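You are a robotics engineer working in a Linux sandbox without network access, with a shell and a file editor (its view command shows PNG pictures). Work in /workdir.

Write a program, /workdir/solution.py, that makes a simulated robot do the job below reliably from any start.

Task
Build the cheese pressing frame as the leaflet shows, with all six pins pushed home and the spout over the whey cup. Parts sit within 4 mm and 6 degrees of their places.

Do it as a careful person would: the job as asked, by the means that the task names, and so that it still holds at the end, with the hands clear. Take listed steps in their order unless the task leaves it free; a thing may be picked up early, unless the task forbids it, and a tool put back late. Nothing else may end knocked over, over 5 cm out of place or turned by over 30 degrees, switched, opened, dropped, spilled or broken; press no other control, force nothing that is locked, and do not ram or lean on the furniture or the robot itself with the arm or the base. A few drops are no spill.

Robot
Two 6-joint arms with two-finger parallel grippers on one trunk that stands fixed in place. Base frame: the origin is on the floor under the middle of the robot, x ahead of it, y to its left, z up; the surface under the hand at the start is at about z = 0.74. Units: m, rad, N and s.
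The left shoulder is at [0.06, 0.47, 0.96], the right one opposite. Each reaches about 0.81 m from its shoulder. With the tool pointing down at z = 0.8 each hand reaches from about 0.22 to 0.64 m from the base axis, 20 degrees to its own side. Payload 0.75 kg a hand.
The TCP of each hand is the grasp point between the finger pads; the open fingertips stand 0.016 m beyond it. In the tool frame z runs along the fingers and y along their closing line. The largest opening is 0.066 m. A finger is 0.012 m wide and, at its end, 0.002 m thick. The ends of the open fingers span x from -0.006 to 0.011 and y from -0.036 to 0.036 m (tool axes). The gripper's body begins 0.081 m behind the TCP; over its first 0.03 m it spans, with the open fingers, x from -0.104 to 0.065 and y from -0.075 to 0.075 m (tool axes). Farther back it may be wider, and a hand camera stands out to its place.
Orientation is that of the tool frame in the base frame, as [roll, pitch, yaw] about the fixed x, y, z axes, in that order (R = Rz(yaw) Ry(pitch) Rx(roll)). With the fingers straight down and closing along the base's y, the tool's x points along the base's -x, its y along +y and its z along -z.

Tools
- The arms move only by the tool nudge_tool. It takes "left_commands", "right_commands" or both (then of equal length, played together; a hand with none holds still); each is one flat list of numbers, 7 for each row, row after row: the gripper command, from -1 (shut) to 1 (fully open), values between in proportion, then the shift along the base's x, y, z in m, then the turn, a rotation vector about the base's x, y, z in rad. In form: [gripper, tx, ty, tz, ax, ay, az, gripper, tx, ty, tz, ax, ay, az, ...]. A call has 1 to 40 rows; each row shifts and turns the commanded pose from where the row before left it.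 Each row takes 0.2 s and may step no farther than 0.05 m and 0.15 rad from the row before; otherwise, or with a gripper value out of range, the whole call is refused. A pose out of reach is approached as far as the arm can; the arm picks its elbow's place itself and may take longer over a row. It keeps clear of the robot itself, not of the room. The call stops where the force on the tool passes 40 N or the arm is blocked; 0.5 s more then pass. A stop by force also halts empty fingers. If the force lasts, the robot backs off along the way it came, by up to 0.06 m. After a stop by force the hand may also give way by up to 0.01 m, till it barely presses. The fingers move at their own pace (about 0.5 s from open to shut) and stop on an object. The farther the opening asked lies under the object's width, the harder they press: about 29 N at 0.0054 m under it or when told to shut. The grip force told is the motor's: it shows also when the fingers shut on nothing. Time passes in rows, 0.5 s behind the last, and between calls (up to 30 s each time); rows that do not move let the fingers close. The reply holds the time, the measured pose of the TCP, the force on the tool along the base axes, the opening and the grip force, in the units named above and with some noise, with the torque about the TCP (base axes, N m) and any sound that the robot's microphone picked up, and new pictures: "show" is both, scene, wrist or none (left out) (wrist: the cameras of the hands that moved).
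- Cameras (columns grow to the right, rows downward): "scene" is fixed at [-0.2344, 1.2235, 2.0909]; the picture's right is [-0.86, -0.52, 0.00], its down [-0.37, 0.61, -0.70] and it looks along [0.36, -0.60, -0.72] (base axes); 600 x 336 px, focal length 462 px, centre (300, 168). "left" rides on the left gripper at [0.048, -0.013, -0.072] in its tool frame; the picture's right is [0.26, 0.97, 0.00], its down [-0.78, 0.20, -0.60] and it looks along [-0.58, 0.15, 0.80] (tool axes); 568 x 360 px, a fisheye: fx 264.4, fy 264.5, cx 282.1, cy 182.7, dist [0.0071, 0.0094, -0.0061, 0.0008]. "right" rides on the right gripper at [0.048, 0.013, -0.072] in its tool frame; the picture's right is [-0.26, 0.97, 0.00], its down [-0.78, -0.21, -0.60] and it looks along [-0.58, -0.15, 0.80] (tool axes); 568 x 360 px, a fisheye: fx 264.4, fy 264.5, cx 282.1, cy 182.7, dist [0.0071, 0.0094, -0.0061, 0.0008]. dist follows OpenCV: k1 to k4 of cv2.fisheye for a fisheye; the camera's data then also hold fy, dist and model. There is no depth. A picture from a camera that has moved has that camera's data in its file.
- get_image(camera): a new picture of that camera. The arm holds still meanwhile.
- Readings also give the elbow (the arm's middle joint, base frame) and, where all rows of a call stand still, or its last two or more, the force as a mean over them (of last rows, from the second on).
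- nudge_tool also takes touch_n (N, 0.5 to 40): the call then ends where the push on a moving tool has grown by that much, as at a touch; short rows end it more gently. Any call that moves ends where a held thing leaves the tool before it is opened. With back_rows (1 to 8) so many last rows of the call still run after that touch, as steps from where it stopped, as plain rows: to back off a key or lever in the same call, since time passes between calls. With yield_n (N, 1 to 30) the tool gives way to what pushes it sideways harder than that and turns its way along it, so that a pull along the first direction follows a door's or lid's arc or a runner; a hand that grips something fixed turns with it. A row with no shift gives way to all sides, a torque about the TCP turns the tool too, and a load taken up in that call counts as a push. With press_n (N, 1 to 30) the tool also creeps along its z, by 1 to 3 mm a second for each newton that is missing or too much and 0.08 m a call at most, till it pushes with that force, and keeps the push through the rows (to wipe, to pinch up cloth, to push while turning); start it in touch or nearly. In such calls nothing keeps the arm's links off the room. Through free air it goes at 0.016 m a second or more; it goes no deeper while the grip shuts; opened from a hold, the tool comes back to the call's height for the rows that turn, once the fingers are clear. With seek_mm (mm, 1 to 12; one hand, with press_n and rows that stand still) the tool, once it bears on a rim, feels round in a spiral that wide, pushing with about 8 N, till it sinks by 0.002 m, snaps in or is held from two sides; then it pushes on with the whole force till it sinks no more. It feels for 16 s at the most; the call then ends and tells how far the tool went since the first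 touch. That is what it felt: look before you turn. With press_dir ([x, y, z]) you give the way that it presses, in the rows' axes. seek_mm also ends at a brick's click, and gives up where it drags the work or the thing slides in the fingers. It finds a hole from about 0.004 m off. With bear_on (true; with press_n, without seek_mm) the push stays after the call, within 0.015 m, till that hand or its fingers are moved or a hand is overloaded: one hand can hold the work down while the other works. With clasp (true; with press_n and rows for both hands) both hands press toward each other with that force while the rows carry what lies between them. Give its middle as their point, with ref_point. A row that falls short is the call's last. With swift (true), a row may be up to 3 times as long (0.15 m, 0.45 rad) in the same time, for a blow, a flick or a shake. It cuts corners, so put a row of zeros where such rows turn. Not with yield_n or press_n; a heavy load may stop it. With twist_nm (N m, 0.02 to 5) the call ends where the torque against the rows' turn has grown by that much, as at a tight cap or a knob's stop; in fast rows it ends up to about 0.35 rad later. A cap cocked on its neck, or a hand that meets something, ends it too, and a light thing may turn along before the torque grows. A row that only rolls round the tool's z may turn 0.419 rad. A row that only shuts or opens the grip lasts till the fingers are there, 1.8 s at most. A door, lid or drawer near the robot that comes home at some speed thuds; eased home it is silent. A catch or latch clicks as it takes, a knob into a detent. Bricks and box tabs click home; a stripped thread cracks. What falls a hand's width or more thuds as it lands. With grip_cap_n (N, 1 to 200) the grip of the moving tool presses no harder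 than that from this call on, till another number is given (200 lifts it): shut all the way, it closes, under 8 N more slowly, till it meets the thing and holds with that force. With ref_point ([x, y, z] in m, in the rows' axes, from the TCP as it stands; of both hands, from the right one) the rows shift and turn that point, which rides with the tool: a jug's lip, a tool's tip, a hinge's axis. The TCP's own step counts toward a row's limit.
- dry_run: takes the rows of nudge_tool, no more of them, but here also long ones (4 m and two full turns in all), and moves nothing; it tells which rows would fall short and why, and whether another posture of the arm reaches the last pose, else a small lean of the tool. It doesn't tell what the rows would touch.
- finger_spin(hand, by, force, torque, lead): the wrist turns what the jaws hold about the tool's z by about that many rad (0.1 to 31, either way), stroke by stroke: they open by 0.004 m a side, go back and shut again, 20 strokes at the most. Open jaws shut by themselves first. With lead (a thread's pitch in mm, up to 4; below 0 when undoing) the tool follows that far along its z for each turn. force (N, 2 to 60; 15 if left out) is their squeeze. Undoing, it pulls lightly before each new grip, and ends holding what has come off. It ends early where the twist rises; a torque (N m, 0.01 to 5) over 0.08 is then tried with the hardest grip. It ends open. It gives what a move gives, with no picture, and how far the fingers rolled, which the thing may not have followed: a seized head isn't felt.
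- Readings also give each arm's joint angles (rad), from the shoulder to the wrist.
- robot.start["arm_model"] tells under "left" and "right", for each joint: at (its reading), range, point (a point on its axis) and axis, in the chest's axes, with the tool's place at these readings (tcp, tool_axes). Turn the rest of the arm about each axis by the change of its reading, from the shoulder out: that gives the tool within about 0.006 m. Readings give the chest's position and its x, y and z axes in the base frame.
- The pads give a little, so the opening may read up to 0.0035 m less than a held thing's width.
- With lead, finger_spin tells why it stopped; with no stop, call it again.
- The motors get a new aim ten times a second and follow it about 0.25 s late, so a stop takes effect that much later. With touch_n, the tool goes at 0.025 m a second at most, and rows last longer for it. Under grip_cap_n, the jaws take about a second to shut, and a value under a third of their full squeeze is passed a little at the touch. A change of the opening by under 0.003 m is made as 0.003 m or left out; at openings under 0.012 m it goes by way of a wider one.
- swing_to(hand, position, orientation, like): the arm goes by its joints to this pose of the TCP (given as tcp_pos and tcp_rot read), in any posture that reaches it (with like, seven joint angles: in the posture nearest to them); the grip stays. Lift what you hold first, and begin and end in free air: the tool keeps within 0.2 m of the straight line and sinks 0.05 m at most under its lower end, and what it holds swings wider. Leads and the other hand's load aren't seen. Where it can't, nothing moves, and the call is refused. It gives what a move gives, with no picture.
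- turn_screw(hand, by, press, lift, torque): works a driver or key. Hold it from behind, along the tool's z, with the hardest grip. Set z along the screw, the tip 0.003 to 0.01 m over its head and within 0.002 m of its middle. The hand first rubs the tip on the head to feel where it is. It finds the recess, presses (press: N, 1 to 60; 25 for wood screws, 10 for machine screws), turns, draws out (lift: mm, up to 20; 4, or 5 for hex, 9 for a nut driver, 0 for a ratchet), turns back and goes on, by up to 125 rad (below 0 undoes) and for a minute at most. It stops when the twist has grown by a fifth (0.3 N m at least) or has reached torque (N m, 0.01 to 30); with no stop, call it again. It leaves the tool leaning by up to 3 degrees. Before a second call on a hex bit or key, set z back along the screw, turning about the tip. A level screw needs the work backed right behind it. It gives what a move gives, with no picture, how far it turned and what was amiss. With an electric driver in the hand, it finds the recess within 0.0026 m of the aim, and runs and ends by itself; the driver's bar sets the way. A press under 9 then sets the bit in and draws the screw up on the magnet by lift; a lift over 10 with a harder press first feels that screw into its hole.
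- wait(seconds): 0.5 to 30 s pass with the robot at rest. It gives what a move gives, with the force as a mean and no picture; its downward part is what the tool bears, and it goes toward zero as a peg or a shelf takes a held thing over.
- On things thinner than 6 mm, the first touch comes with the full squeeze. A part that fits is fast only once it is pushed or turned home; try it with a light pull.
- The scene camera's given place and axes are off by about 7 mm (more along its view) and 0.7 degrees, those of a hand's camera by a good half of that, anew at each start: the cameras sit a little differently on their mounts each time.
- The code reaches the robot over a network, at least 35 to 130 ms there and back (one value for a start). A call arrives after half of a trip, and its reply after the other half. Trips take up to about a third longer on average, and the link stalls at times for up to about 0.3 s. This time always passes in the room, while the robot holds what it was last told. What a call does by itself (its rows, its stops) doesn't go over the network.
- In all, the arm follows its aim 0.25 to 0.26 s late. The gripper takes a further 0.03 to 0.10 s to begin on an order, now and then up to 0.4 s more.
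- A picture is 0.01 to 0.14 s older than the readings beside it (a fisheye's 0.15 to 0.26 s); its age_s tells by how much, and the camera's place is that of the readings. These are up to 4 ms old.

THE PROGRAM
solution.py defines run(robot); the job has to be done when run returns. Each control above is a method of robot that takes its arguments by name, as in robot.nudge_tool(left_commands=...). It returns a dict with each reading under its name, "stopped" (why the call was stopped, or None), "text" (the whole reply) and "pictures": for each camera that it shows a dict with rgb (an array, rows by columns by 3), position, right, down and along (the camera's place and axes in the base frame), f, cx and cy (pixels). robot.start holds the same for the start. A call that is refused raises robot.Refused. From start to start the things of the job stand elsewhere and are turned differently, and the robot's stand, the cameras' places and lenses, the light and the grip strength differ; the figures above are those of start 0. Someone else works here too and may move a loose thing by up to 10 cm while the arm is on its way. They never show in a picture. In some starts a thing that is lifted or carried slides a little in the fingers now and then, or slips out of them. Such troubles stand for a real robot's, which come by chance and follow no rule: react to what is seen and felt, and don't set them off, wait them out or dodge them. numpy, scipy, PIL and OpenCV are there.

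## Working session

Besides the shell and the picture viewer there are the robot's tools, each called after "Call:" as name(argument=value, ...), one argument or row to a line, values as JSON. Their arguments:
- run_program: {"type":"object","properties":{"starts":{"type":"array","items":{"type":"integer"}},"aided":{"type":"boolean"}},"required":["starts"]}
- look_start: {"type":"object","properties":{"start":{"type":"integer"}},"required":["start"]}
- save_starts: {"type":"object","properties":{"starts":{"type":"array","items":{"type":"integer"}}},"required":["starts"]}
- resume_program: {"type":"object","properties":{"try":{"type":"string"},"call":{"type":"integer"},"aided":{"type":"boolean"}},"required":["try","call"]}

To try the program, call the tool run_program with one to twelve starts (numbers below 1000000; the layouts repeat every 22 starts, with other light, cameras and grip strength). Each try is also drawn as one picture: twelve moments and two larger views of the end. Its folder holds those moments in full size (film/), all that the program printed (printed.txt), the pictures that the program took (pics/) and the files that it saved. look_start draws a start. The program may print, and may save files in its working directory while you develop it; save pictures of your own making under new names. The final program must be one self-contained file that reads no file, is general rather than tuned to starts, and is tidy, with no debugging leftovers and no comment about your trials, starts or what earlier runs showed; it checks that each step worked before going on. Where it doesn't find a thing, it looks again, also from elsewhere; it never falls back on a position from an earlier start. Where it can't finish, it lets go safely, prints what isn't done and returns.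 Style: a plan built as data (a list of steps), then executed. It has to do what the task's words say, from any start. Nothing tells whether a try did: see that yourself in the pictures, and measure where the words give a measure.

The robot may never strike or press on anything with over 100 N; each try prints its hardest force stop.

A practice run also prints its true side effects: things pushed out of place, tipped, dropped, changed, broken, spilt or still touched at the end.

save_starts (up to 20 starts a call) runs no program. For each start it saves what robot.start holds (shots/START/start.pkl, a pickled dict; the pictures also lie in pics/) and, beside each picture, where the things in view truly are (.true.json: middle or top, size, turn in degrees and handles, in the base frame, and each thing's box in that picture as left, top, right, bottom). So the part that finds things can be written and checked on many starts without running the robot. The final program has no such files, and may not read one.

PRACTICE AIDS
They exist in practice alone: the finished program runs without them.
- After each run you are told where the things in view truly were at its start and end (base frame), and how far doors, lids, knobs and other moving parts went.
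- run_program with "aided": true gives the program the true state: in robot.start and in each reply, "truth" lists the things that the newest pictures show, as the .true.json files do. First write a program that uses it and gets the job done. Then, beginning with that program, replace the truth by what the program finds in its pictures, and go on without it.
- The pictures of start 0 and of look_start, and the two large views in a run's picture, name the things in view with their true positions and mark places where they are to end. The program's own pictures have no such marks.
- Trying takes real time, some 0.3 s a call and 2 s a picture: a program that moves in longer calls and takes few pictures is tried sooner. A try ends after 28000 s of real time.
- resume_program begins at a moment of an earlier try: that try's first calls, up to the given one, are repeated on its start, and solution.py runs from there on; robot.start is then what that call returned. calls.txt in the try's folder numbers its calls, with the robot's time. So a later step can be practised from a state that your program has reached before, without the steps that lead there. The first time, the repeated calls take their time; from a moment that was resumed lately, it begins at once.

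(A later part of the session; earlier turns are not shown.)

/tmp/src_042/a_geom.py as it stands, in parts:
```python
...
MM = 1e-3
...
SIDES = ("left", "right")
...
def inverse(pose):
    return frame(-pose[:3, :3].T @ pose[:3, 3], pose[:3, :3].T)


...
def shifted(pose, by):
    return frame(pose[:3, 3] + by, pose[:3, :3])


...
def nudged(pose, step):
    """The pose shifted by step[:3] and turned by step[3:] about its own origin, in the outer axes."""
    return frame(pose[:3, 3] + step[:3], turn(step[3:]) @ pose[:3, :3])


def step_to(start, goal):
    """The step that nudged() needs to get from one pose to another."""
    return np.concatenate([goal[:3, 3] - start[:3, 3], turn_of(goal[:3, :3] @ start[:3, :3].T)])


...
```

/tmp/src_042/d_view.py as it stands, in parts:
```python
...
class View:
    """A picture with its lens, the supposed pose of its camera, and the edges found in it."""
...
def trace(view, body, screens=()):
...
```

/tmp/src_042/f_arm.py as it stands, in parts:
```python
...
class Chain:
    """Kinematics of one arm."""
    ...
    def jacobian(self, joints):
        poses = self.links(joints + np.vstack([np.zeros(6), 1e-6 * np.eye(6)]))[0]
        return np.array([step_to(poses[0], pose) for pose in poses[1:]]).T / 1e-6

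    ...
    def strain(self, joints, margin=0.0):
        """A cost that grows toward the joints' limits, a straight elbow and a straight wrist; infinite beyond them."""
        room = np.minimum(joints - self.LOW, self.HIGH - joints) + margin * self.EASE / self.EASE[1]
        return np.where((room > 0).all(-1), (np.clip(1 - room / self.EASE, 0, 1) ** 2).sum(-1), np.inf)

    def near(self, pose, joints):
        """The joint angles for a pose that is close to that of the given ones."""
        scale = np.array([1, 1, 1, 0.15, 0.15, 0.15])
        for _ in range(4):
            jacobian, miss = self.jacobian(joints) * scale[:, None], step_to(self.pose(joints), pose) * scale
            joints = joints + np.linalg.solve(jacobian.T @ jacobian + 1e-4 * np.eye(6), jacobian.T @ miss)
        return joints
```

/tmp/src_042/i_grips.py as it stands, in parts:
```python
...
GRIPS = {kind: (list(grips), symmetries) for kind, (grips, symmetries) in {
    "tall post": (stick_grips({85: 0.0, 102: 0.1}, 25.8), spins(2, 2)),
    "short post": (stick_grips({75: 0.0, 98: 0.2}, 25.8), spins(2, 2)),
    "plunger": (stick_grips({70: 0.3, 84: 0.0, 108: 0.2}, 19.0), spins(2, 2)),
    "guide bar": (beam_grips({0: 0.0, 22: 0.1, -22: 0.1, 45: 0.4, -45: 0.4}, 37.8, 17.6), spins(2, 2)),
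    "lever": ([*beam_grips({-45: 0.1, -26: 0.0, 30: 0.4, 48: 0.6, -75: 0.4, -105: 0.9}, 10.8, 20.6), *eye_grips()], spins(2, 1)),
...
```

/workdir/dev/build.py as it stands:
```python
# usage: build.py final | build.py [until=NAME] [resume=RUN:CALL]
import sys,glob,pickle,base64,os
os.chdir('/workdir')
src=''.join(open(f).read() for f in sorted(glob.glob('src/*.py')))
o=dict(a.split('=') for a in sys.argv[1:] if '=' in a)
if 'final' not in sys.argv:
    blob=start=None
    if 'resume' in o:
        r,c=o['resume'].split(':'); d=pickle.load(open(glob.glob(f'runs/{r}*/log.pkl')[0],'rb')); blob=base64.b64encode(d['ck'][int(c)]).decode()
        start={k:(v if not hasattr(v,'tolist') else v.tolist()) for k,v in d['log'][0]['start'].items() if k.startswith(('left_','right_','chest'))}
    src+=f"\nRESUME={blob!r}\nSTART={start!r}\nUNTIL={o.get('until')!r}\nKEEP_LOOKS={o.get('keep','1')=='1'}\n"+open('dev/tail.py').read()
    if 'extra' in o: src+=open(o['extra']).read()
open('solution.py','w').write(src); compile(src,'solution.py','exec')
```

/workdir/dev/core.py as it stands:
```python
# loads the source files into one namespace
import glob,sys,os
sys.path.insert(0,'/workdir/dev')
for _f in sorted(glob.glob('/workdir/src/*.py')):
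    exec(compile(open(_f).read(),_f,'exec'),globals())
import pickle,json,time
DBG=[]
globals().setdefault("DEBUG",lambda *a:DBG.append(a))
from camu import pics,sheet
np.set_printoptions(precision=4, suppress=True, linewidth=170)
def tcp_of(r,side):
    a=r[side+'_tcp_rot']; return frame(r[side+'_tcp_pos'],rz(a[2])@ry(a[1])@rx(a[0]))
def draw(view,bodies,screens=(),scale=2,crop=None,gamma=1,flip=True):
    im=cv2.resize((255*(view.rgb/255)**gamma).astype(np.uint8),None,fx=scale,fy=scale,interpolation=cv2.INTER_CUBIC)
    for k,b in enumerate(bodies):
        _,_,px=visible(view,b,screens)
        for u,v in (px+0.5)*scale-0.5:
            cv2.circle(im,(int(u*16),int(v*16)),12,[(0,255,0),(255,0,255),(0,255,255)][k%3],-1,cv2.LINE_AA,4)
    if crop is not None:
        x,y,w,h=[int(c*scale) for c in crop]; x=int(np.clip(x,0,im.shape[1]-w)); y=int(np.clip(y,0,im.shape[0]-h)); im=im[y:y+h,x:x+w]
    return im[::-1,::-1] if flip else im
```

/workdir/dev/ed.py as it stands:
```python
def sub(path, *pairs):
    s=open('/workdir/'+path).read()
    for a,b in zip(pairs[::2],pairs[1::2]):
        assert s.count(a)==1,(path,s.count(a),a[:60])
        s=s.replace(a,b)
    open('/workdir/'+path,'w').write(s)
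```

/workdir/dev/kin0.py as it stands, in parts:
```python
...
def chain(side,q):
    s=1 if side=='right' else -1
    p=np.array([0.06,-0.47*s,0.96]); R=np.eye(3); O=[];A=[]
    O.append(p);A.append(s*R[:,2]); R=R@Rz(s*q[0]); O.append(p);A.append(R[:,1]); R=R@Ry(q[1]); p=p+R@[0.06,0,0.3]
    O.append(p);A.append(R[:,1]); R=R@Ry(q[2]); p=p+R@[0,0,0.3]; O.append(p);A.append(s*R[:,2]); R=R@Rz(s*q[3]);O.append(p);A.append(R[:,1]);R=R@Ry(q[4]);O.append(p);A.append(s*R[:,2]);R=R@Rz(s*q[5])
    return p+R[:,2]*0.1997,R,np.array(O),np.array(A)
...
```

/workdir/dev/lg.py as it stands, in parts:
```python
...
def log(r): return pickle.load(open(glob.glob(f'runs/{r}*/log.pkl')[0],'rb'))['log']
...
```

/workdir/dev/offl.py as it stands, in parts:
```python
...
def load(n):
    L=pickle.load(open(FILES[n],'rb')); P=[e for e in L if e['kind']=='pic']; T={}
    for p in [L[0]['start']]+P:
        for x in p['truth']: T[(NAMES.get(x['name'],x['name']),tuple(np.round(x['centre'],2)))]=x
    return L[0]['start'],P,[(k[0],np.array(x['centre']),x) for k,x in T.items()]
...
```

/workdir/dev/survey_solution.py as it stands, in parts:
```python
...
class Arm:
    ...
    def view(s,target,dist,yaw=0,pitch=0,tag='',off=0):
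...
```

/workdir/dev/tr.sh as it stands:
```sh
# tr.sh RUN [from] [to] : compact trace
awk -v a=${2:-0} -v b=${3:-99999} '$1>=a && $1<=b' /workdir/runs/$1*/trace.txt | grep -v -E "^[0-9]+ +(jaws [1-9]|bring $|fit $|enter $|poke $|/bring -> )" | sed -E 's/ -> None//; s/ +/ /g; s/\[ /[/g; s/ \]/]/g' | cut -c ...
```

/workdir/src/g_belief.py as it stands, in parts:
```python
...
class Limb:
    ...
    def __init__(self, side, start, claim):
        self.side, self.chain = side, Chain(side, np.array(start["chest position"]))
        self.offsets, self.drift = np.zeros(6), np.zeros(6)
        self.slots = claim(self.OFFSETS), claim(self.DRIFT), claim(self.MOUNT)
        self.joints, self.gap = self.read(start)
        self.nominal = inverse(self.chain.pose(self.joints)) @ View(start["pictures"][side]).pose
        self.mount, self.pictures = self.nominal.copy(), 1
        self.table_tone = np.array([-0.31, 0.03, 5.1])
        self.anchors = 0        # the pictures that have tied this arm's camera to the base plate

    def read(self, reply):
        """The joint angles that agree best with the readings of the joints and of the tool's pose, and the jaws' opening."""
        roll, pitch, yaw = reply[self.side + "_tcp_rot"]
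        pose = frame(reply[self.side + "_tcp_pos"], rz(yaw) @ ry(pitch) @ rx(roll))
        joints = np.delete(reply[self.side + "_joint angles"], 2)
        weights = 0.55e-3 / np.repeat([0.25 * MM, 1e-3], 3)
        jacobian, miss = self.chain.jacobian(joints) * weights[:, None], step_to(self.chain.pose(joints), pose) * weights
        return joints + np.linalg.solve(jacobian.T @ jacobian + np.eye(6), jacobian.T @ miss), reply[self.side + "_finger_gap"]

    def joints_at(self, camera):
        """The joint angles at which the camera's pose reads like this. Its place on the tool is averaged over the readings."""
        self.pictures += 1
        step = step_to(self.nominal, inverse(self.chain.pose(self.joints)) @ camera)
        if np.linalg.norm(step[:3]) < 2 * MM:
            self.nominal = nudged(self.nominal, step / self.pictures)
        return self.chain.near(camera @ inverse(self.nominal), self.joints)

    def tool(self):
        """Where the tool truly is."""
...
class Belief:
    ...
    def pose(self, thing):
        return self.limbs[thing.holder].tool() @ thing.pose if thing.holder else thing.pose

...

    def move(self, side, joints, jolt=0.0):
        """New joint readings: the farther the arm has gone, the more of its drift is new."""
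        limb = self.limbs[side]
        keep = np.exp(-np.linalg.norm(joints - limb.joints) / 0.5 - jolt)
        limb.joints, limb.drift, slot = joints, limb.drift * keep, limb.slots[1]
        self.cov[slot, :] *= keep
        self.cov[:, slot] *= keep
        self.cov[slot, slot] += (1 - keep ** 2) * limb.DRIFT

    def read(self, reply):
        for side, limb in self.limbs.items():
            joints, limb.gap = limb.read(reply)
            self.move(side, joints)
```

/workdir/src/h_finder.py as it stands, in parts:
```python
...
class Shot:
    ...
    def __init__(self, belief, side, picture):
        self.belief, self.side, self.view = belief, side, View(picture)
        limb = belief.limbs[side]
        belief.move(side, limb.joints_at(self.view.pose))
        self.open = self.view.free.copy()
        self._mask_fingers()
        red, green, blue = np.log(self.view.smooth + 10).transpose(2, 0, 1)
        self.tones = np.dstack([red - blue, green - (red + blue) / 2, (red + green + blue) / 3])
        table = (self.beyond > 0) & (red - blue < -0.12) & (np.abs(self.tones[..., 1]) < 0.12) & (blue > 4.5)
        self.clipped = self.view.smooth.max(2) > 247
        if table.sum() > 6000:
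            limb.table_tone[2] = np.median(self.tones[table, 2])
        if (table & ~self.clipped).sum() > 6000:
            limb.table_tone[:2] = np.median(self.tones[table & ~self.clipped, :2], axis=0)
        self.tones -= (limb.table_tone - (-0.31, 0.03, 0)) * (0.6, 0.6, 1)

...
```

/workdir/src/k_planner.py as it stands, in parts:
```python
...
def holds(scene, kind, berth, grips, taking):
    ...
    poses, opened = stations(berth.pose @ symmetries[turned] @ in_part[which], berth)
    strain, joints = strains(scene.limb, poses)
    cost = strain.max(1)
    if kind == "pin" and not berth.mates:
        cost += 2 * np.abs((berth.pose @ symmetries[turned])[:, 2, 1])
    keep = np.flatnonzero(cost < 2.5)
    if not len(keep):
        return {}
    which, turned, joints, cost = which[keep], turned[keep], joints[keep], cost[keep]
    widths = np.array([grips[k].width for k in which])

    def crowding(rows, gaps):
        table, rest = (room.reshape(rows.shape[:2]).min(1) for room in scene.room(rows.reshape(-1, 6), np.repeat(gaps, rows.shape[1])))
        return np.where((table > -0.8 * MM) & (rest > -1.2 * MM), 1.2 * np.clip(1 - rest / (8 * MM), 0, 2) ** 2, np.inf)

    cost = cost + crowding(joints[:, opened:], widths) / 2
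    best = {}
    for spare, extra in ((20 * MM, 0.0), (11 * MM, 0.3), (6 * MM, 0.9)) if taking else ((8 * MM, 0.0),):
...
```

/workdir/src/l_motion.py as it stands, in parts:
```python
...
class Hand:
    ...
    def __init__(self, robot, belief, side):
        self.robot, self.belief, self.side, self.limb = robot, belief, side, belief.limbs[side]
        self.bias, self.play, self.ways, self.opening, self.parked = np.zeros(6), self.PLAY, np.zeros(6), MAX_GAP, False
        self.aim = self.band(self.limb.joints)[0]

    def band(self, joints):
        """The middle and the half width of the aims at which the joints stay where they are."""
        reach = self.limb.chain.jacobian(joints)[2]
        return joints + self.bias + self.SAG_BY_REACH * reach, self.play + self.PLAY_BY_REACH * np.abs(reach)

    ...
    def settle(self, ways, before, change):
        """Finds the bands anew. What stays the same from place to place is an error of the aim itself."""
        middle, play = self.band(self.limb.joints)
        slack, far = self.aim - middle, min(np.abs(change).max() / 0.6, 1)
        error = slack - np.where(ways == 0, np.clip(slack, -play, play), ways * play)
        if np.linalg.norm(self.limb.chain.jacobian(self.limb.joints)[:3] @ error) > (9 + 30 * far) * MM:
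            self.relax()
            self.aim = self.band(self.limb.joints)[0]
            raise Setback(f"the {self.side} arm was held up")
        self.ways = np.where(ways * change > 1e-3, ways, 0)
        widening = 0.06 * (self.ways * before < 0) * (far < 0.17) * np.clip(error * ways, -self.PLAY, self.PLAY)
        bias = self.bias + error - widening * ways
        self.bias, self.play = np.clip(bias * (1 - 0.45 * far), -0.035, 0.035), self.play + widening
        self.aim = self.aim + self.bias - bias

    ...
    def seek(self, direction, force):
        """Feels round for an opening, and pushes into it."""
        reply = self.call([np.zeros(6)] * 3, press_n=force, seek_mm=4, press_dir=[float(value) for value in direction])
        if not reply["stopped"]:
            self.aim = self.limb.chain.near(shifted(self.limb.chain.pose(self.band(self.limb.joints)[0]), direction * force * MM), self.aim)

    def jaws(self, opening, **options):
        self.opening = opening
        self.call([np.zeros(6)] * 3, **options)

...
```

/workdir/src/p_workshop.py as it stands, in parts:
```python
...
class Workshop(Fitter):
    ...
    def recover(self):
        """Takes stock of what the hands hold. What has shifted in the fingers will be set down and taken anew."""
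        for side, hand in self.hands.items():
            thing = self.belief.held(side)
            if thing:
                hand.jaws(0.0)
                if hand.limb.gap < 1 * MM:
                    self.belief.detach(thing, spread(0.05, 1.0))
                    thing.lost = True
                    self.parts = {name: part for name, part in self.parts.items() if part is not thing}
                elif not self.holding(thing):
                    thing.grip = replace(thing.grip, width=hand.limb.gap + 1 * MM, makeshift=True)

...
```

```bash
cd /workdir; cat > dev/entries.py <<'E'
# entries.py RUN...: for each enter: step, side, joints, number of tries
from lg import *
np.set_printoptions(precision=2,suppress=True,linewidth=160)
for run in sys.argv[1:]:
  for path in sorted(glob.glob(f'runs/{run}*/log.pkl')):
    L=pickle.load(open(path,'rb'))['log']; step=None; inside=False; out=[]
    ch={s:Chain(s,np.array([0,0,0.96])) for s in SIDES}
    for e in L:
        if e['kind']=='drive': last=e
        if e['kind']!='say': continue
        t=e['text'].strip()
        if t.startswith('==== STEP'): step=t[10:].split(' call')[0]
        if t.startswith('steady') and 'tries' not in locals(): pass
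        if t.startswith('slide'):
            a,b=t.split('->'); goal=a.split()[1]; got=b.split()[0]
            f=lambda s: float(s[:-1]) if s.endswith('m') else 1e3*float(s)
            q=last['q1']; out.append((step,last['side'][0],q,f(goal),f(got),ch[last['side']].strain(q)))
    prev=None
    print('##',path.split('/')[1])
    for step,side,q,goal,got,st in out:
        if (step,side)!=prev: print(f"\n{step[:14]:14} {side} q2 {q[1]:.2f} q3 {q[2]:.2f} q5 {q[4]:.2f} s{st:.1f}:",end='')
        prev=(step,side); print(f" {goal:.0f}>{got:.0f}",end='')
    print()
E
cd dev; python entries.py 037 038 039 041 043 044 045
```

```text
## 037_start44

short post     l q2 0.67 q3 1.50 q5 0.91 s0.0: 28>28 -1>0
tall post      l q2 0.79 q3 1.74 q5 1.53 s0.0: 28>28 -1>-2
right socket p r q2 0.92 q3 1.10 q5 0.66 s0.0: 25>41 25>24 -9>-1
left socket pi l q2 0.47 q3 2.19 q5 0.56 s0.0: 25>26 -9>-2
cup            l q2 0.62 q3 1.71 q5 0.77 s0.0: -1>1
dish           l q2 0.73 q3 1.41 q5 1.09 s0.0: -1>1
mould          l q2 0.61 q3 1.49 q5 0.90 s0.0: -1>-0
follower       l q2 0.55 q3 1.63 q5 0.71 s0.0: 10>9 -1>1
guide bar      l q2 0.54 q3 1.11 q5 1.40 s0.0: 72>72 60>63 60>58 32>30 -1>1
right bar pin  r q2 0.85 q3 0.86 q5 1.05 s0.0: 25>22 -9>-4
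right bar pin  l q2 0.60 q3 1.26 q5 1.03 s0.0: -9>-4 -9>-5
## 038_start47

short post     l q2 0.75 q3 1.35 q5 0.88 s0.0: 28>30 -1>0
tall post      l q2 0.60 q3 1.71 q5 1.09 s0.0: 28>27 -1>1
right socket p r q2 0.93 q3 1.12 q5 0.92 s0.0: 25>24 -9>1
left socket pi l q2 0.63 q3 1.72 q5 0.91 s0.0: 25>24 -9>3 -9>1
cup            l q2 0.66 q3 1.63 q5 0.71 s0.0: -1>1
dish           l q2 0.83 q3 1.22 q5 1.18 s0.0: -1>1
mould          r q2 1.07 q3 0.76 q5 0.59 s0.2: -1>-0
follower       l q2 0.64 q3 1.47 q5 0.77 s0.0: 10>9 -1>1
guide bar      l q2 0.62 q3 1.01 q5 1.42 s0.0: 72>66 60>59 32>27 -1>0
right bar pin  r q2 0.74 q3 1.07 q5 1.09 s0.0: 25>24 -9>-7
right bar pin  l q2 0.76 q3 0.97 q5 1.15 s0.0: -9>-5 -9>-4
left bar pin   l q2 0.25 q3 1.84 q5 0.76 s0.0: 25>26 -9>-2 -9>-1 -9>-2 -9>-2 -9>-1 -9>0 -9>-0 -9>-0 -9>-2 -9>-3 -9>-3 -9>-1 -9>-0 -9>0 -9>-1
## 039_start48

short post     l q2 0.99 q3 0.88 q5 0.83 s0.0: 28>27 -1>0
tall post      l q2 0.73 q3 1.55 q5 1.05 s0.0: 28>28 -1>1
right socket p r q2 0.96 q3 1.09 q5 1.35 s0.0: 25>23 0>2 -9>1
left socket pi l q2 0.87 q3 1.20 q5 1.23 s0.0: 25>42 25>23 0>2 -9>1
## 041_start45

short post     l q2 0.99 q3 0.89 q5 0.90 s0.0: 28>27 -1>-0
## 041_start46

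## 043_start68

short post     l q2 0.60 q3 1.63 q5 0.97 s0.0: 28>37 28>28 -1>1
## 044_start68

short post     l q2 0.61 q3 1.63 q5 0.97 s0.0: 28>27 -1>0
tall post      l q2 0.55 q3 1.80 q5 1.19 s0.0: 28>27 -1>2
right socket p r q2 0.99 q3 1.05 q5 0.50 s0.1: 25>42 25>42 25>42 25>42 25>26 0>2
left socket pi l q2 0.42 q3 2.40 q5 0.61 s0.0: 25>24 0>2
cup            l q2 0.54 q3 1.86 q5 0.71 s0.0: -1>1
dish           l q2 0.89 q3 1.09 q5 1.17 s0.0: -1>1
mould          l q2 0.49 q3 1.72 q5 0.59 s0.0: -1>-1
follower       l q2 0.65 q3 1.34 q5 1.19 s0.0: 10>11 -1>1
guide bar      l q2 0.42 q3 1.31 q5 1.30 s0.0: 72>73 60>60 32>32 -1>1
right bar pin  l q2 0.69 q3 1.16 q5 1.45 s0.0: 25>23 0>-0
left bar pin   l q2 0.26 q3 1.73 q5 1.09 s0.0: 25>23 0>-1 -3>-2 -9>-3
plunger        l q2 0.32 q3 1.61 q5 1.16 s0.0: 48>47 -1>0
lever          r q2 0.77 q3 0.86 q5 0.99 s0.0: 17>11 2>-2
pivot pin      l q2 -0.00 q3 2.04 q5 0.70 s0.0: 25>23 0>-1
lever          l q2 0.53 q3 1.20 q5 1.31 s0.0: -1>-0
plunger pin    l q2 0.23 q3 1.73 q5 1.00 s0.0: 25>27 0>-2
peg            l q2 0.57 q3 1.06 q5 1.11 s0.0: 7>10 -1>-7 7>2 -1>-6
large weight   l q2 0.61 q3 0.91 q5 1.21 s0.0: 54>56 -1>-2
large weight   r q2 0.80 q3 0.86 q5 0.97 s0.0: -1>-4 -1>-5 -1>-4
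## 045_start67

short post     l q2 0.98 q3 0.91 q5 0.87 s0.0: 28>27 -1>-0
tall post      l q2 0.73 q3 1.43 q5 1.04 s0.0: 28>35 28>34
right socket p l q2 0.91 q3 1.15 q5 0.52 s0.1: 25>22 0>1
left socket pi r q2 1.12 q3 0.97 q5 0.20 s0.9: 25>39 25>39 25>40 25>39 25>39 25>39
```

```bash
cd /workdir; cp -r src /tmp/src_045; cat > /tmp/e1.py <<'E'
import sys; sys.path.insert(0,'/workdir/dev')
from ed import sub
sub('src/g_belief.py','''        self.nominal = inverse(self.chain.pose(self.joints)) @ View(start["pictures"][side]).pose
        self.mount, self.pictures = self.nominal.copy(), 1
''','''        self.mount = inverse(self.chain.pose(self.joints)) @ View(start["pictures"][side]).pose
''','''    def joints_at(self, camera):
        """The joint angles at which the camera's pose reads like this. Its place on the tool is averaged over the readings."""
        self.pictures += 1
        step = step_to(self.nominal, inverse(self.chain.pose(self.joints)) @ camera)
        if np.linalg.norm(step[:3]) < 2 * MM:
            self.nominal = nudged(self.nominal, step / self.pictures)
        return self.chain.near(camera @ inverse(self.nominal), self.joints)

''','','''    def move(self, side, joints, jolt=0.0):
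        """New joint readings: the farther the arm has gone, the more of its drift is new."""
        limb = self.limbs[side]
        keep = np.exp(-np.linalg.norm(joints - limb.joints) / 0.5 - jolt)
        limb.joints, limb.drift, slot = joints, limb.drift * keep, limb.slots[1]
        self.cov[slot, :] *= keep
        self.cov[:, slot] *= keep
        self.cov[slot, slot] += (1 - keep ** 2) * limb.DRIFT

    def read(self, reply):
        for side, limb in self.limbs.items():
            joints, limb.gap = limb.read(reply)
            self.move(side, joints)
''','''    def read(self, reply):
        """Takes in new readings. The farther an arm has gone, the more of its drift is new."""
        for limb in self.limbs.values():
            joints, limb.gap = limb.read(reply)
            keep = np.exp(-np.linalg.norm(joints - limb.joints) / 0.5)
            limb.joints, limb.drift, slot = joints, limb.drift * keep, limb.slots[1]
            self.cov[slot, :] *= keep
            self.cov[:, slot] *= keep
            self.cov[slot, slot] += (1 - keep ** 2) * limb.DRIFT
''')
sub('src/h_finder.py','''        belief.move(side, limb.joints_at(self.view.pose))
''','')
sub('src/l_motion.py','''        if not reply["stopped"]:
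            self.aim = self.limb.chain.near(shifted(self.limb.chain.pose(self.band(self.limb.joints)[0]), direction * force * MM), self.aim)
''','''        if not reply["stopped"]:
            chain, (middle, play) = self.limb.chain, self.band(self.limb.joints)
            effects = direction @ chain.jacobian(self.limb.joints)[:3]
            depth = np.abs(effects) @ play + force * effects ** 2 @ (1 / self.STIFFNESS)
            self.aim, self.vague = chain.near(shifted(chain.pose(middle), depth * direction), self.aim), True
''','''MAX_GAP, False
        self.aim = self.band(self.limb.joints)[0]
''','''MAX_GAP, False
        self.aim, self.vague = self.band(self.limb.joints)[0], False
''','''        slack, far = self.aim - middle, min(np.abs(change).max() / 0.6, 1)
''','''        slack, far, self.vague = self.aim - middle, min(np.abs(change).max() / 0.6 + self.vague, 1), False
''')
sub('src/k_planner.py','''    which, turned, joints, cost = which[keep], turned[keep], joints[keep], cost[keep]
''','''    if berth.mates:
        cost += 2 * strain[:, [0, -1]].max(1)
    which, turned, joints, cost = which[keep], turned[keep], joints[keep], cost[keep]
''')
sub('src/p_workshop.py','''            if thing:
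                hand.jaws(0.0)
''','''            if thing:
                thing.pose = thing.pose @ max(GRIPS[thing.kind][1], key=lambda turned: np.trace((thing.pose @ turned @ thing.grip.tool)[:3, :3]))
                hand.jaws(0.0)
''')
E
python /tmp/e1.py; grep -n "nominal\|joints_at\|\.move(" dev/*.py src/*.py | cut -c1-140; cd dev; (OMP_NUM_THREADS=1 python plan1.py 22 23 24 25 26 27 28 29 30 31 > /tmp/p1.txt 2>&1 &); OMP_NUM_THREADS=1 python plan1.py 32 34 35 36 37 38 39 40 41 > /tmp/p2.txt 2>&1; sleep 20; cat /tmp/p1.txt /tmp/p2.txt
```

```text
src/g_belief.py:212:        pose, nominal = inverse(tool) @ thing.pose, inverse(grip.tool)
src/g_belief.py:221:        self.absorb(slopes, information, information @ slopes[:, thing.slot] @ step_to(pose, nominal))
Still running in the background as job /tmp/bash_jobs.1000/a5b7158c4711 (pid 10335).
```

```bash
cd /workdir; tail -n 3 runs/04[345]*/printed.txt | cut -c1-300; cat /tmp/p1.txt /tmp/p2.txt
```

```text
==> runs/043_start68/printed.txt <==
tall post: there is no way to bring the tall post
HOPELESS the tall post could not be fitted
calls 667 pics 269 real 1867 s, in calls 1672 s; shortpost@160 tallpost@197 tallpost@257 tallpost@312 tallpost@370 tallpost@431 tallpost@494 tallpost@551 tallpost@606

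==> runs/044_start68/printed.txt <==
large weight: the right arm has no free route
HOPELESS the large weight could not be fitted
calls 1061 pics 223 real 2186 s, in calls 2013 s; shortpost@43 shortpost@48 tallpost@76 rightsock@111 rightsock@115 rightsock@126 rightsock@129 leftsocke@210 leftsocke@233 cup@266 dish@291 dish@313 dish@339 dish@363 mould@394 mould@417 follower@446 follower@469 guidebar@499 rightbarp@538 leftbarpi@5

==> runs/045_start67/printed.txt <==
left socket pin: there is no way to bring the pin
left socket pin there is no way to bring the pin
calls 293 pics 60 real 533 s, in calls 488 s; shortpost@53 tallpost@83 tallpost@97 tallpost@105 tallpost@142 rightsock@157 leftsocke@188 leftsocke@292 leftsocke@293
22 shL0.2 taL1.1 piR0.9 piL1.0 cuL0.4 diR>3.4 diL0.9 moR>1.8 moL0.0 foL0.7 guL0.0 piR1.2 piL2.1 plL0.6 piR>1.9 leL>5.2 leR1.8 (y-153,z0.5,x-0.6) piL0.2 piR>2.5 piL0.1 peR0.3 laR0.4 miR1.2 smR1.1 72
23 shL0.7 taL>2.8 taL0.0 piR0.3 piL0.1 cuL0.4 diR>4.0 diR2.3 moR2.8 foL0.5 guL1.7 piR0.2 piR>1.8 piL0.1 plL0.4 piR>2.1 leL>5.5 leR2.0 (y-151,z0.3,x-0.7) piL0.1 piR>2.4 piL0.0 peR0.1 laR0.3 miR1.1 smR1.1 38
24 shL0.9 taL0.0 piR1.1 piR>2.4 piL0.7 cuL0.4 peL>5.9 diR>2.9 diL0.6 moR>1.8 moL0.1 foR>2.1 foL0.3 guL0.0 piR1.9 piL2.4 plL0.4 leL4.5 tip piL>2.1 leR2.3 (y-153,z0.5,x-0.6) piL0.1 piL2.5 peL0.1 laL0.2 miR1.8 smR1.8 62
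25 shL0.2 taL>3.1 taL0.0 piR0.4 piL0.1 cuL0.4 diR>2.9 diL1.0 moR1.2 foL1.1 guL0.1 piR0.8 piL>2.2 piL0.1 plL0.4 piR>3.0 leL>6.5 leR1.6 (y-113,z0.6,x0.8) piL0.1 piR>3.1 piL0.0 peR0.1 laR0.1 miR0.9 smR0.9 46
26 shL0.2 taL0.2 piR0.1 piL0.2 cuL1.7 diR>2.8 diR1.2 moR0.1 foR0.5 guL1.7 piR0.3 piR1.4 plL0.4 leL>3.7 leR0.3 (y-53,z0.5,x0.9) piL0.9 piR1.4 peR0.1 laR0.0 miR0.9 smR0.8 39
27 shL0.2 taL0.0 piR0.1 piL0.2 cuL0.4 diL>2.6 diL0.5 moR>1.9 moL0.1 foL0.2 guL0.0 piL0.7 piR>1.9 piL0.2 plL0.4 piR>4.9 piL>1.7 leL>6.9 leR1.8 (y-153,z0.6,x-0.8) piL0.1 piL>4.2 piL0.0 peR0.4 laL0.1 miR1.3 smR1.3 141
28 shL1.0 piL>3.2 taL0.0 piR0.3 piL0.1 cuL0.4 diR>3.2 diL1.2 moR1.4 foL0.1 guL0.1 piR1.0 piR>2.2 piL0.3 plL0.4 piR>2.1 leL>7.5 leL>3.4 leR1.5 (y-156,z0.4,x0.9) piL0.1 piL>2.6 piL0.0 peR0.1 laR0.1 miR0.9 smR0.9 64
29 shL0.2 taL0.2 piL0.2 piR>2.0 piL0.3 cuL0.4 diR>5.7 diL3.1 moR>2.0 moL0.0 foL0.6 guL>3.2 guL0.0 piR0.4 piR>2.1 piL0.1 plL0.5 piR>4.9 piL>2.1 leL5.4 tip leR1.2 (y-84,z0.7,x0.7) piL0.1 piL>2.2 piL0.0 peR0.1 laR0.2 miR0.9 smR0.9 126
32 shL0.2 taL>2.5 taL0.0 piR0.4 piR0.6 cuL0.4 diR1.2 moR0.3 foL0.1 guL0.1 piR0.4 piL1.6 plL0.4 piR>2.8 leR2.2 (y-158,z0.6,x0.8) piL0.1 piR1.2 peR0.0 laR0.1 miR0.8 smR0.8 74
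34 shL0.2 taL0.0 piR1.0 piL2.3 cuL0.4 diR>6.6 diL>3.0 diL0.5 moR>1.8 moL0.0 foL0.3 guL0.0 piL2.3 piR>2.1 piL0.2 plL1.3 leL>3.4 leR1.2 (y-84,z0.7,x0.7) piL>3.0 piL0.0 piR>2.3 piL0.1 peR0.1 laR0.2 miR0.9 smR0.9 96
35 shL0.2 taL0.0 piR0.5 piR1.3 cuL0.4 diR0.6 moR0.0 foR0.1 guL1.8 piR1.3 piR>2.2 piR0.1 plL1.0 piR>2.4 leR2.6 (y-157,z0.5,x0.6) piL0.3 piL>2.5 piL0.1 peR0.0 laR0.0 miR1.0 smR0.9 48
36 shL0.2 taL0.4 piR0.2 piL1.3 cuL0.4 diR>3.5 diL1.6 moR>1.9 moL0.3 foL0.1 guL0.0 piR0.9 piR>2.3 piL0.1 plL1.4 piR>4.5 leL>3.9 leR1.2 (y-79,z0.7,x-0.7) piL0.6 piR>2.6 piL0.0 peR0.1 laR0.1 miR0.9 smR0.9 58
37 shL0.6 taL0.1 piR0.2 piL1.2 cuL0.4 diR>6.6 diL>3.8 diL0.8 moR>1.8 moL0.0 foL0.6 guL0.0 piL1.8 piR>2.3 piL0.1 plL0.4 piL>2.8 leL>5.4 leR3.0 (y-153,z0.6,x-0.8) piL0.1 piR>3.3 piL0.3 peR0.3 laR0.4 miR1.1 smR1.1 67
38 shL0.2 taL0.6 piR0.6 piL0.7 cuL0.4 diL>3.5 diL0.6 moR>2.4 moL0.6 foL0.0 guL>2.6 guL0.0 piL0.6 piL1.5 plL0.6 piR>2.6 leL4.9 tip leR2.2 (y-158,z0.6,x0.8) piL0.4 piR>2.6 piL0.1 peR0.8 laR2.1 miL1.5 smR1.8 40
39 shL0.2 taL0.0 piR2.0 piL2.5 piL>2.7 cuL0.4 diR1.2 moR0.1 foR0.5 guL0.0 piL0.1 piR2.6 plL>2.0 plL0.4 piR>5.6 leR1.5 (y-151,z0.3,x-0.7) piL0.6 piR>3.7 piR0.0 peR0.0 laR0.0 miR0.8 smR0.8 151
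```

```bash
cd /workdir; sleep 45; tail -n 2 /tmp/p1.txt /tmp/p2.txt; python dev/build.py
```

```text
==> /tmp/p1.txt <==
29 shL0.2 taL0.2 piL0.2 piR>2.0 piL0.3 cuL0.4 diR>5.7 diL3.1 moR>2.0 moL0.0 foL0.6 guL>3.2 guL0.0 piR0.4 piR>2.1 piL0.1 plL0.5 piR>4.9 piL>2.1 leL5.4 tip leR1.2 (y-84,z0.7,x0.7) piL0.1 piL>2.2 piL0.0 peR0.1 laR0.2 miR0.9 smR0.9 126
30 shL0.2 taL0.0 piR0.3 piL0.5 piL>2.5 cuL0.4 diR1.9 moR1.0 foL0.5 guL0.0 piL0.1 piL1.2 plL>3.0 plL0.4 piR>3.0 leL>4.3 leR1.1 (y-113,z0.5,x0.9) piL0.1 piR0.8 peR0.1 laR0.1 miR0.8 smR0.8 64

==> /tmp/p2.txt <==
38 shL0.2 taL0.6 piR0.6 piL0.7 cuL0.4 diL>3.5 diL0.6 moR>2.4 moL0.6 foL0.0 guL>2.6 guL0.0 piL0.6 piL1.5 plL0.6 piR>2.6 leL4.9 tip leR2.2 (y-158,z0.6,x0.8) piL0.4 piR>2.6 piL0.1 peR0.8 laR2.1 miL1.5 smR1.8 40
39 shL0.2 taL0.0 piR2.0 piL2.5 piL>2.7 cuL0.4 diR1.2 moR0.1 foR0.5 guL0.0 piL0.1 piR2.6 plL>2.0 plL0.4 piR>5.6 leR1.5 (y-151,z0.3,x-0.7) piL0.6 piR>3.7 piR0.0 peR0.0 laR0.0 miR0.8 smR0.8 151
```

Call:
run_program(
  starts=[89],
)

```text
start 89: the program ran to its end; ended at 1675 s after 863 calls; force stops 0; side effects: none; picture: runs/046_start89/film.png
truly, at the start (base frame, m): tall post middle [0.704, 0.388, 0.753], turned 70.0 degrees; short post middle [0.56, 0.424, 0.753], turned 92.0 degrees; spouted dish middle [0.646, -0.185, 0.754], turned 2.0 degrees; baby cheese mould middle [0.778, -0.271, 0.77], turned 171.0 degrees; blue follower middle [0.429, 0.159, 0.755], turned -9.0 degrees; guide bar middle [0.5, 0.421, 0.749], turned -95.0 degrees; forked plunger middle [0.438, 0.38, 0.75], turned -98.0 degrees; press lever middle [0.627, 0.161, 0.751], turned 146.0 degrees; weight peg middle [0.349, -0.424, 0.78], turned -137.0 degrees; knobbed pin middle [0.558, -0.145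, 0.748], turned 11.0 degrees; knobbed pin middle [0.353, -0.29, 0.748], turned -180.0 degrees; knobbed pin middle [0.355, -0.009, 0.748], turned -62.0 degrees; knobbed pin middle [0.557, -0.426, 0.748], turned -148.0 degrees; knobbed pin middle [0.502, -0.287, 0.748], turned 169.0 degrees; knobbed pin middle [0.615, -0.423, 0.748], turned -164.0 degrees; large iron weight middle [0.531, -0.234, 0.748], turned -76.0 degrees
truly, at the end (base frame, m): tall post middle [0.53, 0.134, 0.857], turned 90.0 degrees; short post middle [0.53, -0.036, 0.837], turned 90.0 degrees; spouted dish middle [0.511, 0.05, 0.775], turned -90.0 degrees; baby cheese mould middle [0.529, 0.05, 0.794], turned 5.0 degrees; blue follower middle [0.529, 0.049, 0.821], turned -26.0 degrees; guide bar middle [0.53, 0.049, 0.884], turned -90.0 degrees; forked plunger middle [0.53, 0.05, 0.895], turned 90.0 degrees; press lever middle [0.418, -0.029, 0.751], turned -70.0 degrees; weight peg middle [0.349, -0.424, 0.78], turned -137.0 degrees; knobbed pin middle [0.666, 0.604, 0.748], turned -59.0 degrees; knobbed pin middle [0.518, 0.134, 0.781], turned -87.0 degrees; knobbed pin middle [0.528, -0.036, 0.902], turned -90.0 degrees; knobbed pin middle [0.502, -0.287, 0.748], turned 169.0 degrees; knobbed pin middle [0.521, -0.035, 0.782], turned -91.0 degrees; large iron weight middle [0.531, -0.234, 0.748], turned -76.0 degrees; middling iron weight middle [0.453, -0.482, 0.748], turned 130.0 degrees
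dish: the right arm was stopped: stopped in row 9 (right hand): the held thing left the tool; the commanded pose is now the measured one
left bar pin: the pin is not in its place
lever: the lever cannot be placed as it is held
lever: the right arm was held up
pivot pin: the right arm was held up
pivot pin: the right arm was held up
pivot pin: the right arm was held up
pivot pin: the right arm was held up
pivot pin: the right arm was held up
pivot pin: the right arm was held up
pivot pin: the right arm was held up
pivot pin: the right arm was held up
HOPELESS the pivot pin could not be fitted
calls 863 pics 194 real 1722 s, in calls 1584 s; shortpost@93 tallpost@121 tallpost@144 rightsock@175 leftsocke@205 cup@239 dish@268 dish@285 dish@309 mould@340 mould@361 follower@391 guidebar@420 rightbarp@457 leftbarpi@502 leftbarpi@524 leftbarpi@596 plunger@652 lever@683 lever@706 lever@722 lever@732 pivotpin@772 pivotpin@793 pivotpin@802 pivotpin@811 pivotpin@820 pivotpin@828 pivotpin@836 pivotpin@844
```

```bash
cd /workdir; python dev/entries.py 046; bash dev/tr.sh 046 260 312 | cut -c1-170
```

```text
## 046_start89

short post     l q2 1.00 q3 0.89 q5 0.90 s0.0: 28>26 -1>1
tall post      l q2 0.74 q3 1.43 q5 1.03 s0.0: 28>25 -1>0
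right socket p r q2 0.88 q3 1.23 q5 0.83 s0.0: 25>23 0>1
left socket pi l q2 0.90 q3 1.24 q5 1.18 s0.0: 25>25 0>2
cup            l q2 0.84 q3 1.28 q5 0.83 s0.0: -1>1
dish           r q2 1.09 q3 0.87 q5 0.49 s0.2: -1>1
mould          l q2 0.92 q3 0.94 q5 0.91 s0.0: -1>-2
follower       l q2 0.86 q3 1.07 q5 0.89 s0.0: 10>7 -1>1
guide bar      l q2 0.63 q3 1.13 q5 1.09 s0.0: 72>70 60>57 32>32 -1>-0
right bar pin  r q2 0.77 q3 0.96 q5 1.17 s0.0: 25>24 0>0 -3>-4
left bar pin   l q2 0.44 q3 1.53 q5 0.83 s0.0: 25>25 0>1 -3>-2 -9>-2 -3>-1 0>0 -3>-2 -9>-5 -3>-1
plunger        l q2 0.68 q3 0.98 q5 1.11 s0.0: 48>47 -1>0
lever          r q2 0.68 q3 0.91 q5 1.23 s0.0: 17>16 2>-2
260 steer err[-1.3 -0.2 0.7 0.5 0.1 -0.]
261 steer err[2.8 -0.7 1.3 0.6 -0. -0.2]
262 steer err[0.8 -1.1 0.4 0.7 0.1 -0.1]
263 steer err[-0. -0. 0.3 1. 0.3 -0.]
264 push 1.5N err[-1.3 -0.2 2.2 -0.1 0.1 0.4]
264 slide -1.0m -> 1.2m 
267 glide err[0.2 2. 0.9 -0.2 0.1 0.2]
268 look l 8 dtool [-0.5 0.4 -0.3]
268 review -> True off[-1.3 0.1 2.6] rot[-0.2 -0.3 0.] h2.6
268 ==== STEP dish call 268
268 next_move dish -> move dish 4.0 via [64.5 -29.1 74.] 
268 take dish right c0.0+0.1 w4 gap24 z[32 -19 -93] x[80 -46 37] at[17 46 25] [65.2 -15.7 74.]
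272 travel_to err[0.8 -1.3 0.5 0.1 -0.1 0.1]
274 look r 10 dtool [0.3 0. -0.4]
276 glide err[-0.6 -0.5 0.4 0.2 -0. 0.1]
277 look r 7 dtool [-0.3 0.3 -0.1]
278 glide err[0. 0.3 0.2 -0.1 0.1 -0.1]
279 steer err[-1.1 0.5 -1.3 -0.1 0.3 -0.1]
280 steer err[0.8 0.1 0.4 -0.1 0.1 -0.]
281 jaws 0.0m 2.4
282 glide err[-1. -0.1 -1.3 -0.1 0.4 0.1]
283 look r 6 held:True dtool [-0.7 -0.2 0.4] dheld [0.9 -0. -0. -0.6 0.1 0.4]
283 put dish [64.5 -29.1 74.]
284 travel_to !! Setback('the right arm was stopped: stopped in row 9 (right hand): the held thing left the tool; the commanded pose is now the measured one')
284 /bring !! Setback('the right arm was stopped: stopped in row 9 (right hand): the held thing left the tool; the commanded pose is now the measured one')
284 /put !! Setback('the right arm was stopped: stopped in row 9 (right hand): the held thing left the tool; the commanded pose is now the measured one')
284 SETBACK the right arm was stopped: stopped in row 9 (right hand): the held thing left the tool; the commanded pose is now the measured one
285 jaws 0.0m 0.0
285 ==== STEP dish call 285
288 look r 13 NEW dish dtool [0.6 -0.7 0.]
288 next_move dish -> move dish 4.0 via [65.2 -29.2 74.] 
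288 take dish right c0.0+0.1 w4 gap24 z[25 -43 -87] x[43 -75 50] at[37 32 24] [65.9 -13.7 74.]
289 travel_to err[-3.8 -1.8 -1.4 -0.1 0.3 -0.3]
290 look r 10 dtool [0.1 0.2 -0.6]
292 glide err[0.9 -1.3 0.5 0.2 0.2 -0.4]
293 look r 6 dtool [0. -0.2 0.5]
294 glide err[0.1 0.5 -1.5 -0.4 -0.2 0.3]
295 steer err[-0.3 0.5 0.9 -0.4 -0.2 0.3]
296 steer err[0.4 0.4 -0.6 -0.4 -0.2 0.3]
297 jaws 0.0m 1.6
298 glide err[-1.5 0.6 -1.5 0.3 0.3 0.1]
299 look r 4 held:True dtool [0.1 0.3 0.1] dheld [-1.4 -0.3 -0.7 -1. -0.3 3.]
299 put dish [65.2 -29.2 74.]
302 travel_to err[-1.4 0.4 -0.1 0.2 -0.3 0.]
303 look r 2 held:True dtool [-0.1 0.1 -0.1] dheld [-0.1 -0. 0.4 0.1 -0.1 0.2]
304 glide err[-1.2 -1.2 -1.7 -0.3 0.1 -0.]
305 push 0.7N err[1. 0.6 0.8 -0.2 0.1 0.4]
308 glide err[1.9 -0. 5.1 -0.2 -0.1 0.4]
309 look r 4 dtool [0.4 0.6 -0.]
309 ==== STEP dish call 309
309 next_move dish -> move dish 2.3 
309 take dish right c0.0+1.2 w4 gap24 z[48 48 -73] x[-52 -52 -68] at[-39 29 27] [65.2 -29.2 74.1]
311 travel_to err[0. 0.8 0.3 0.1 -0.2 -0.]
```

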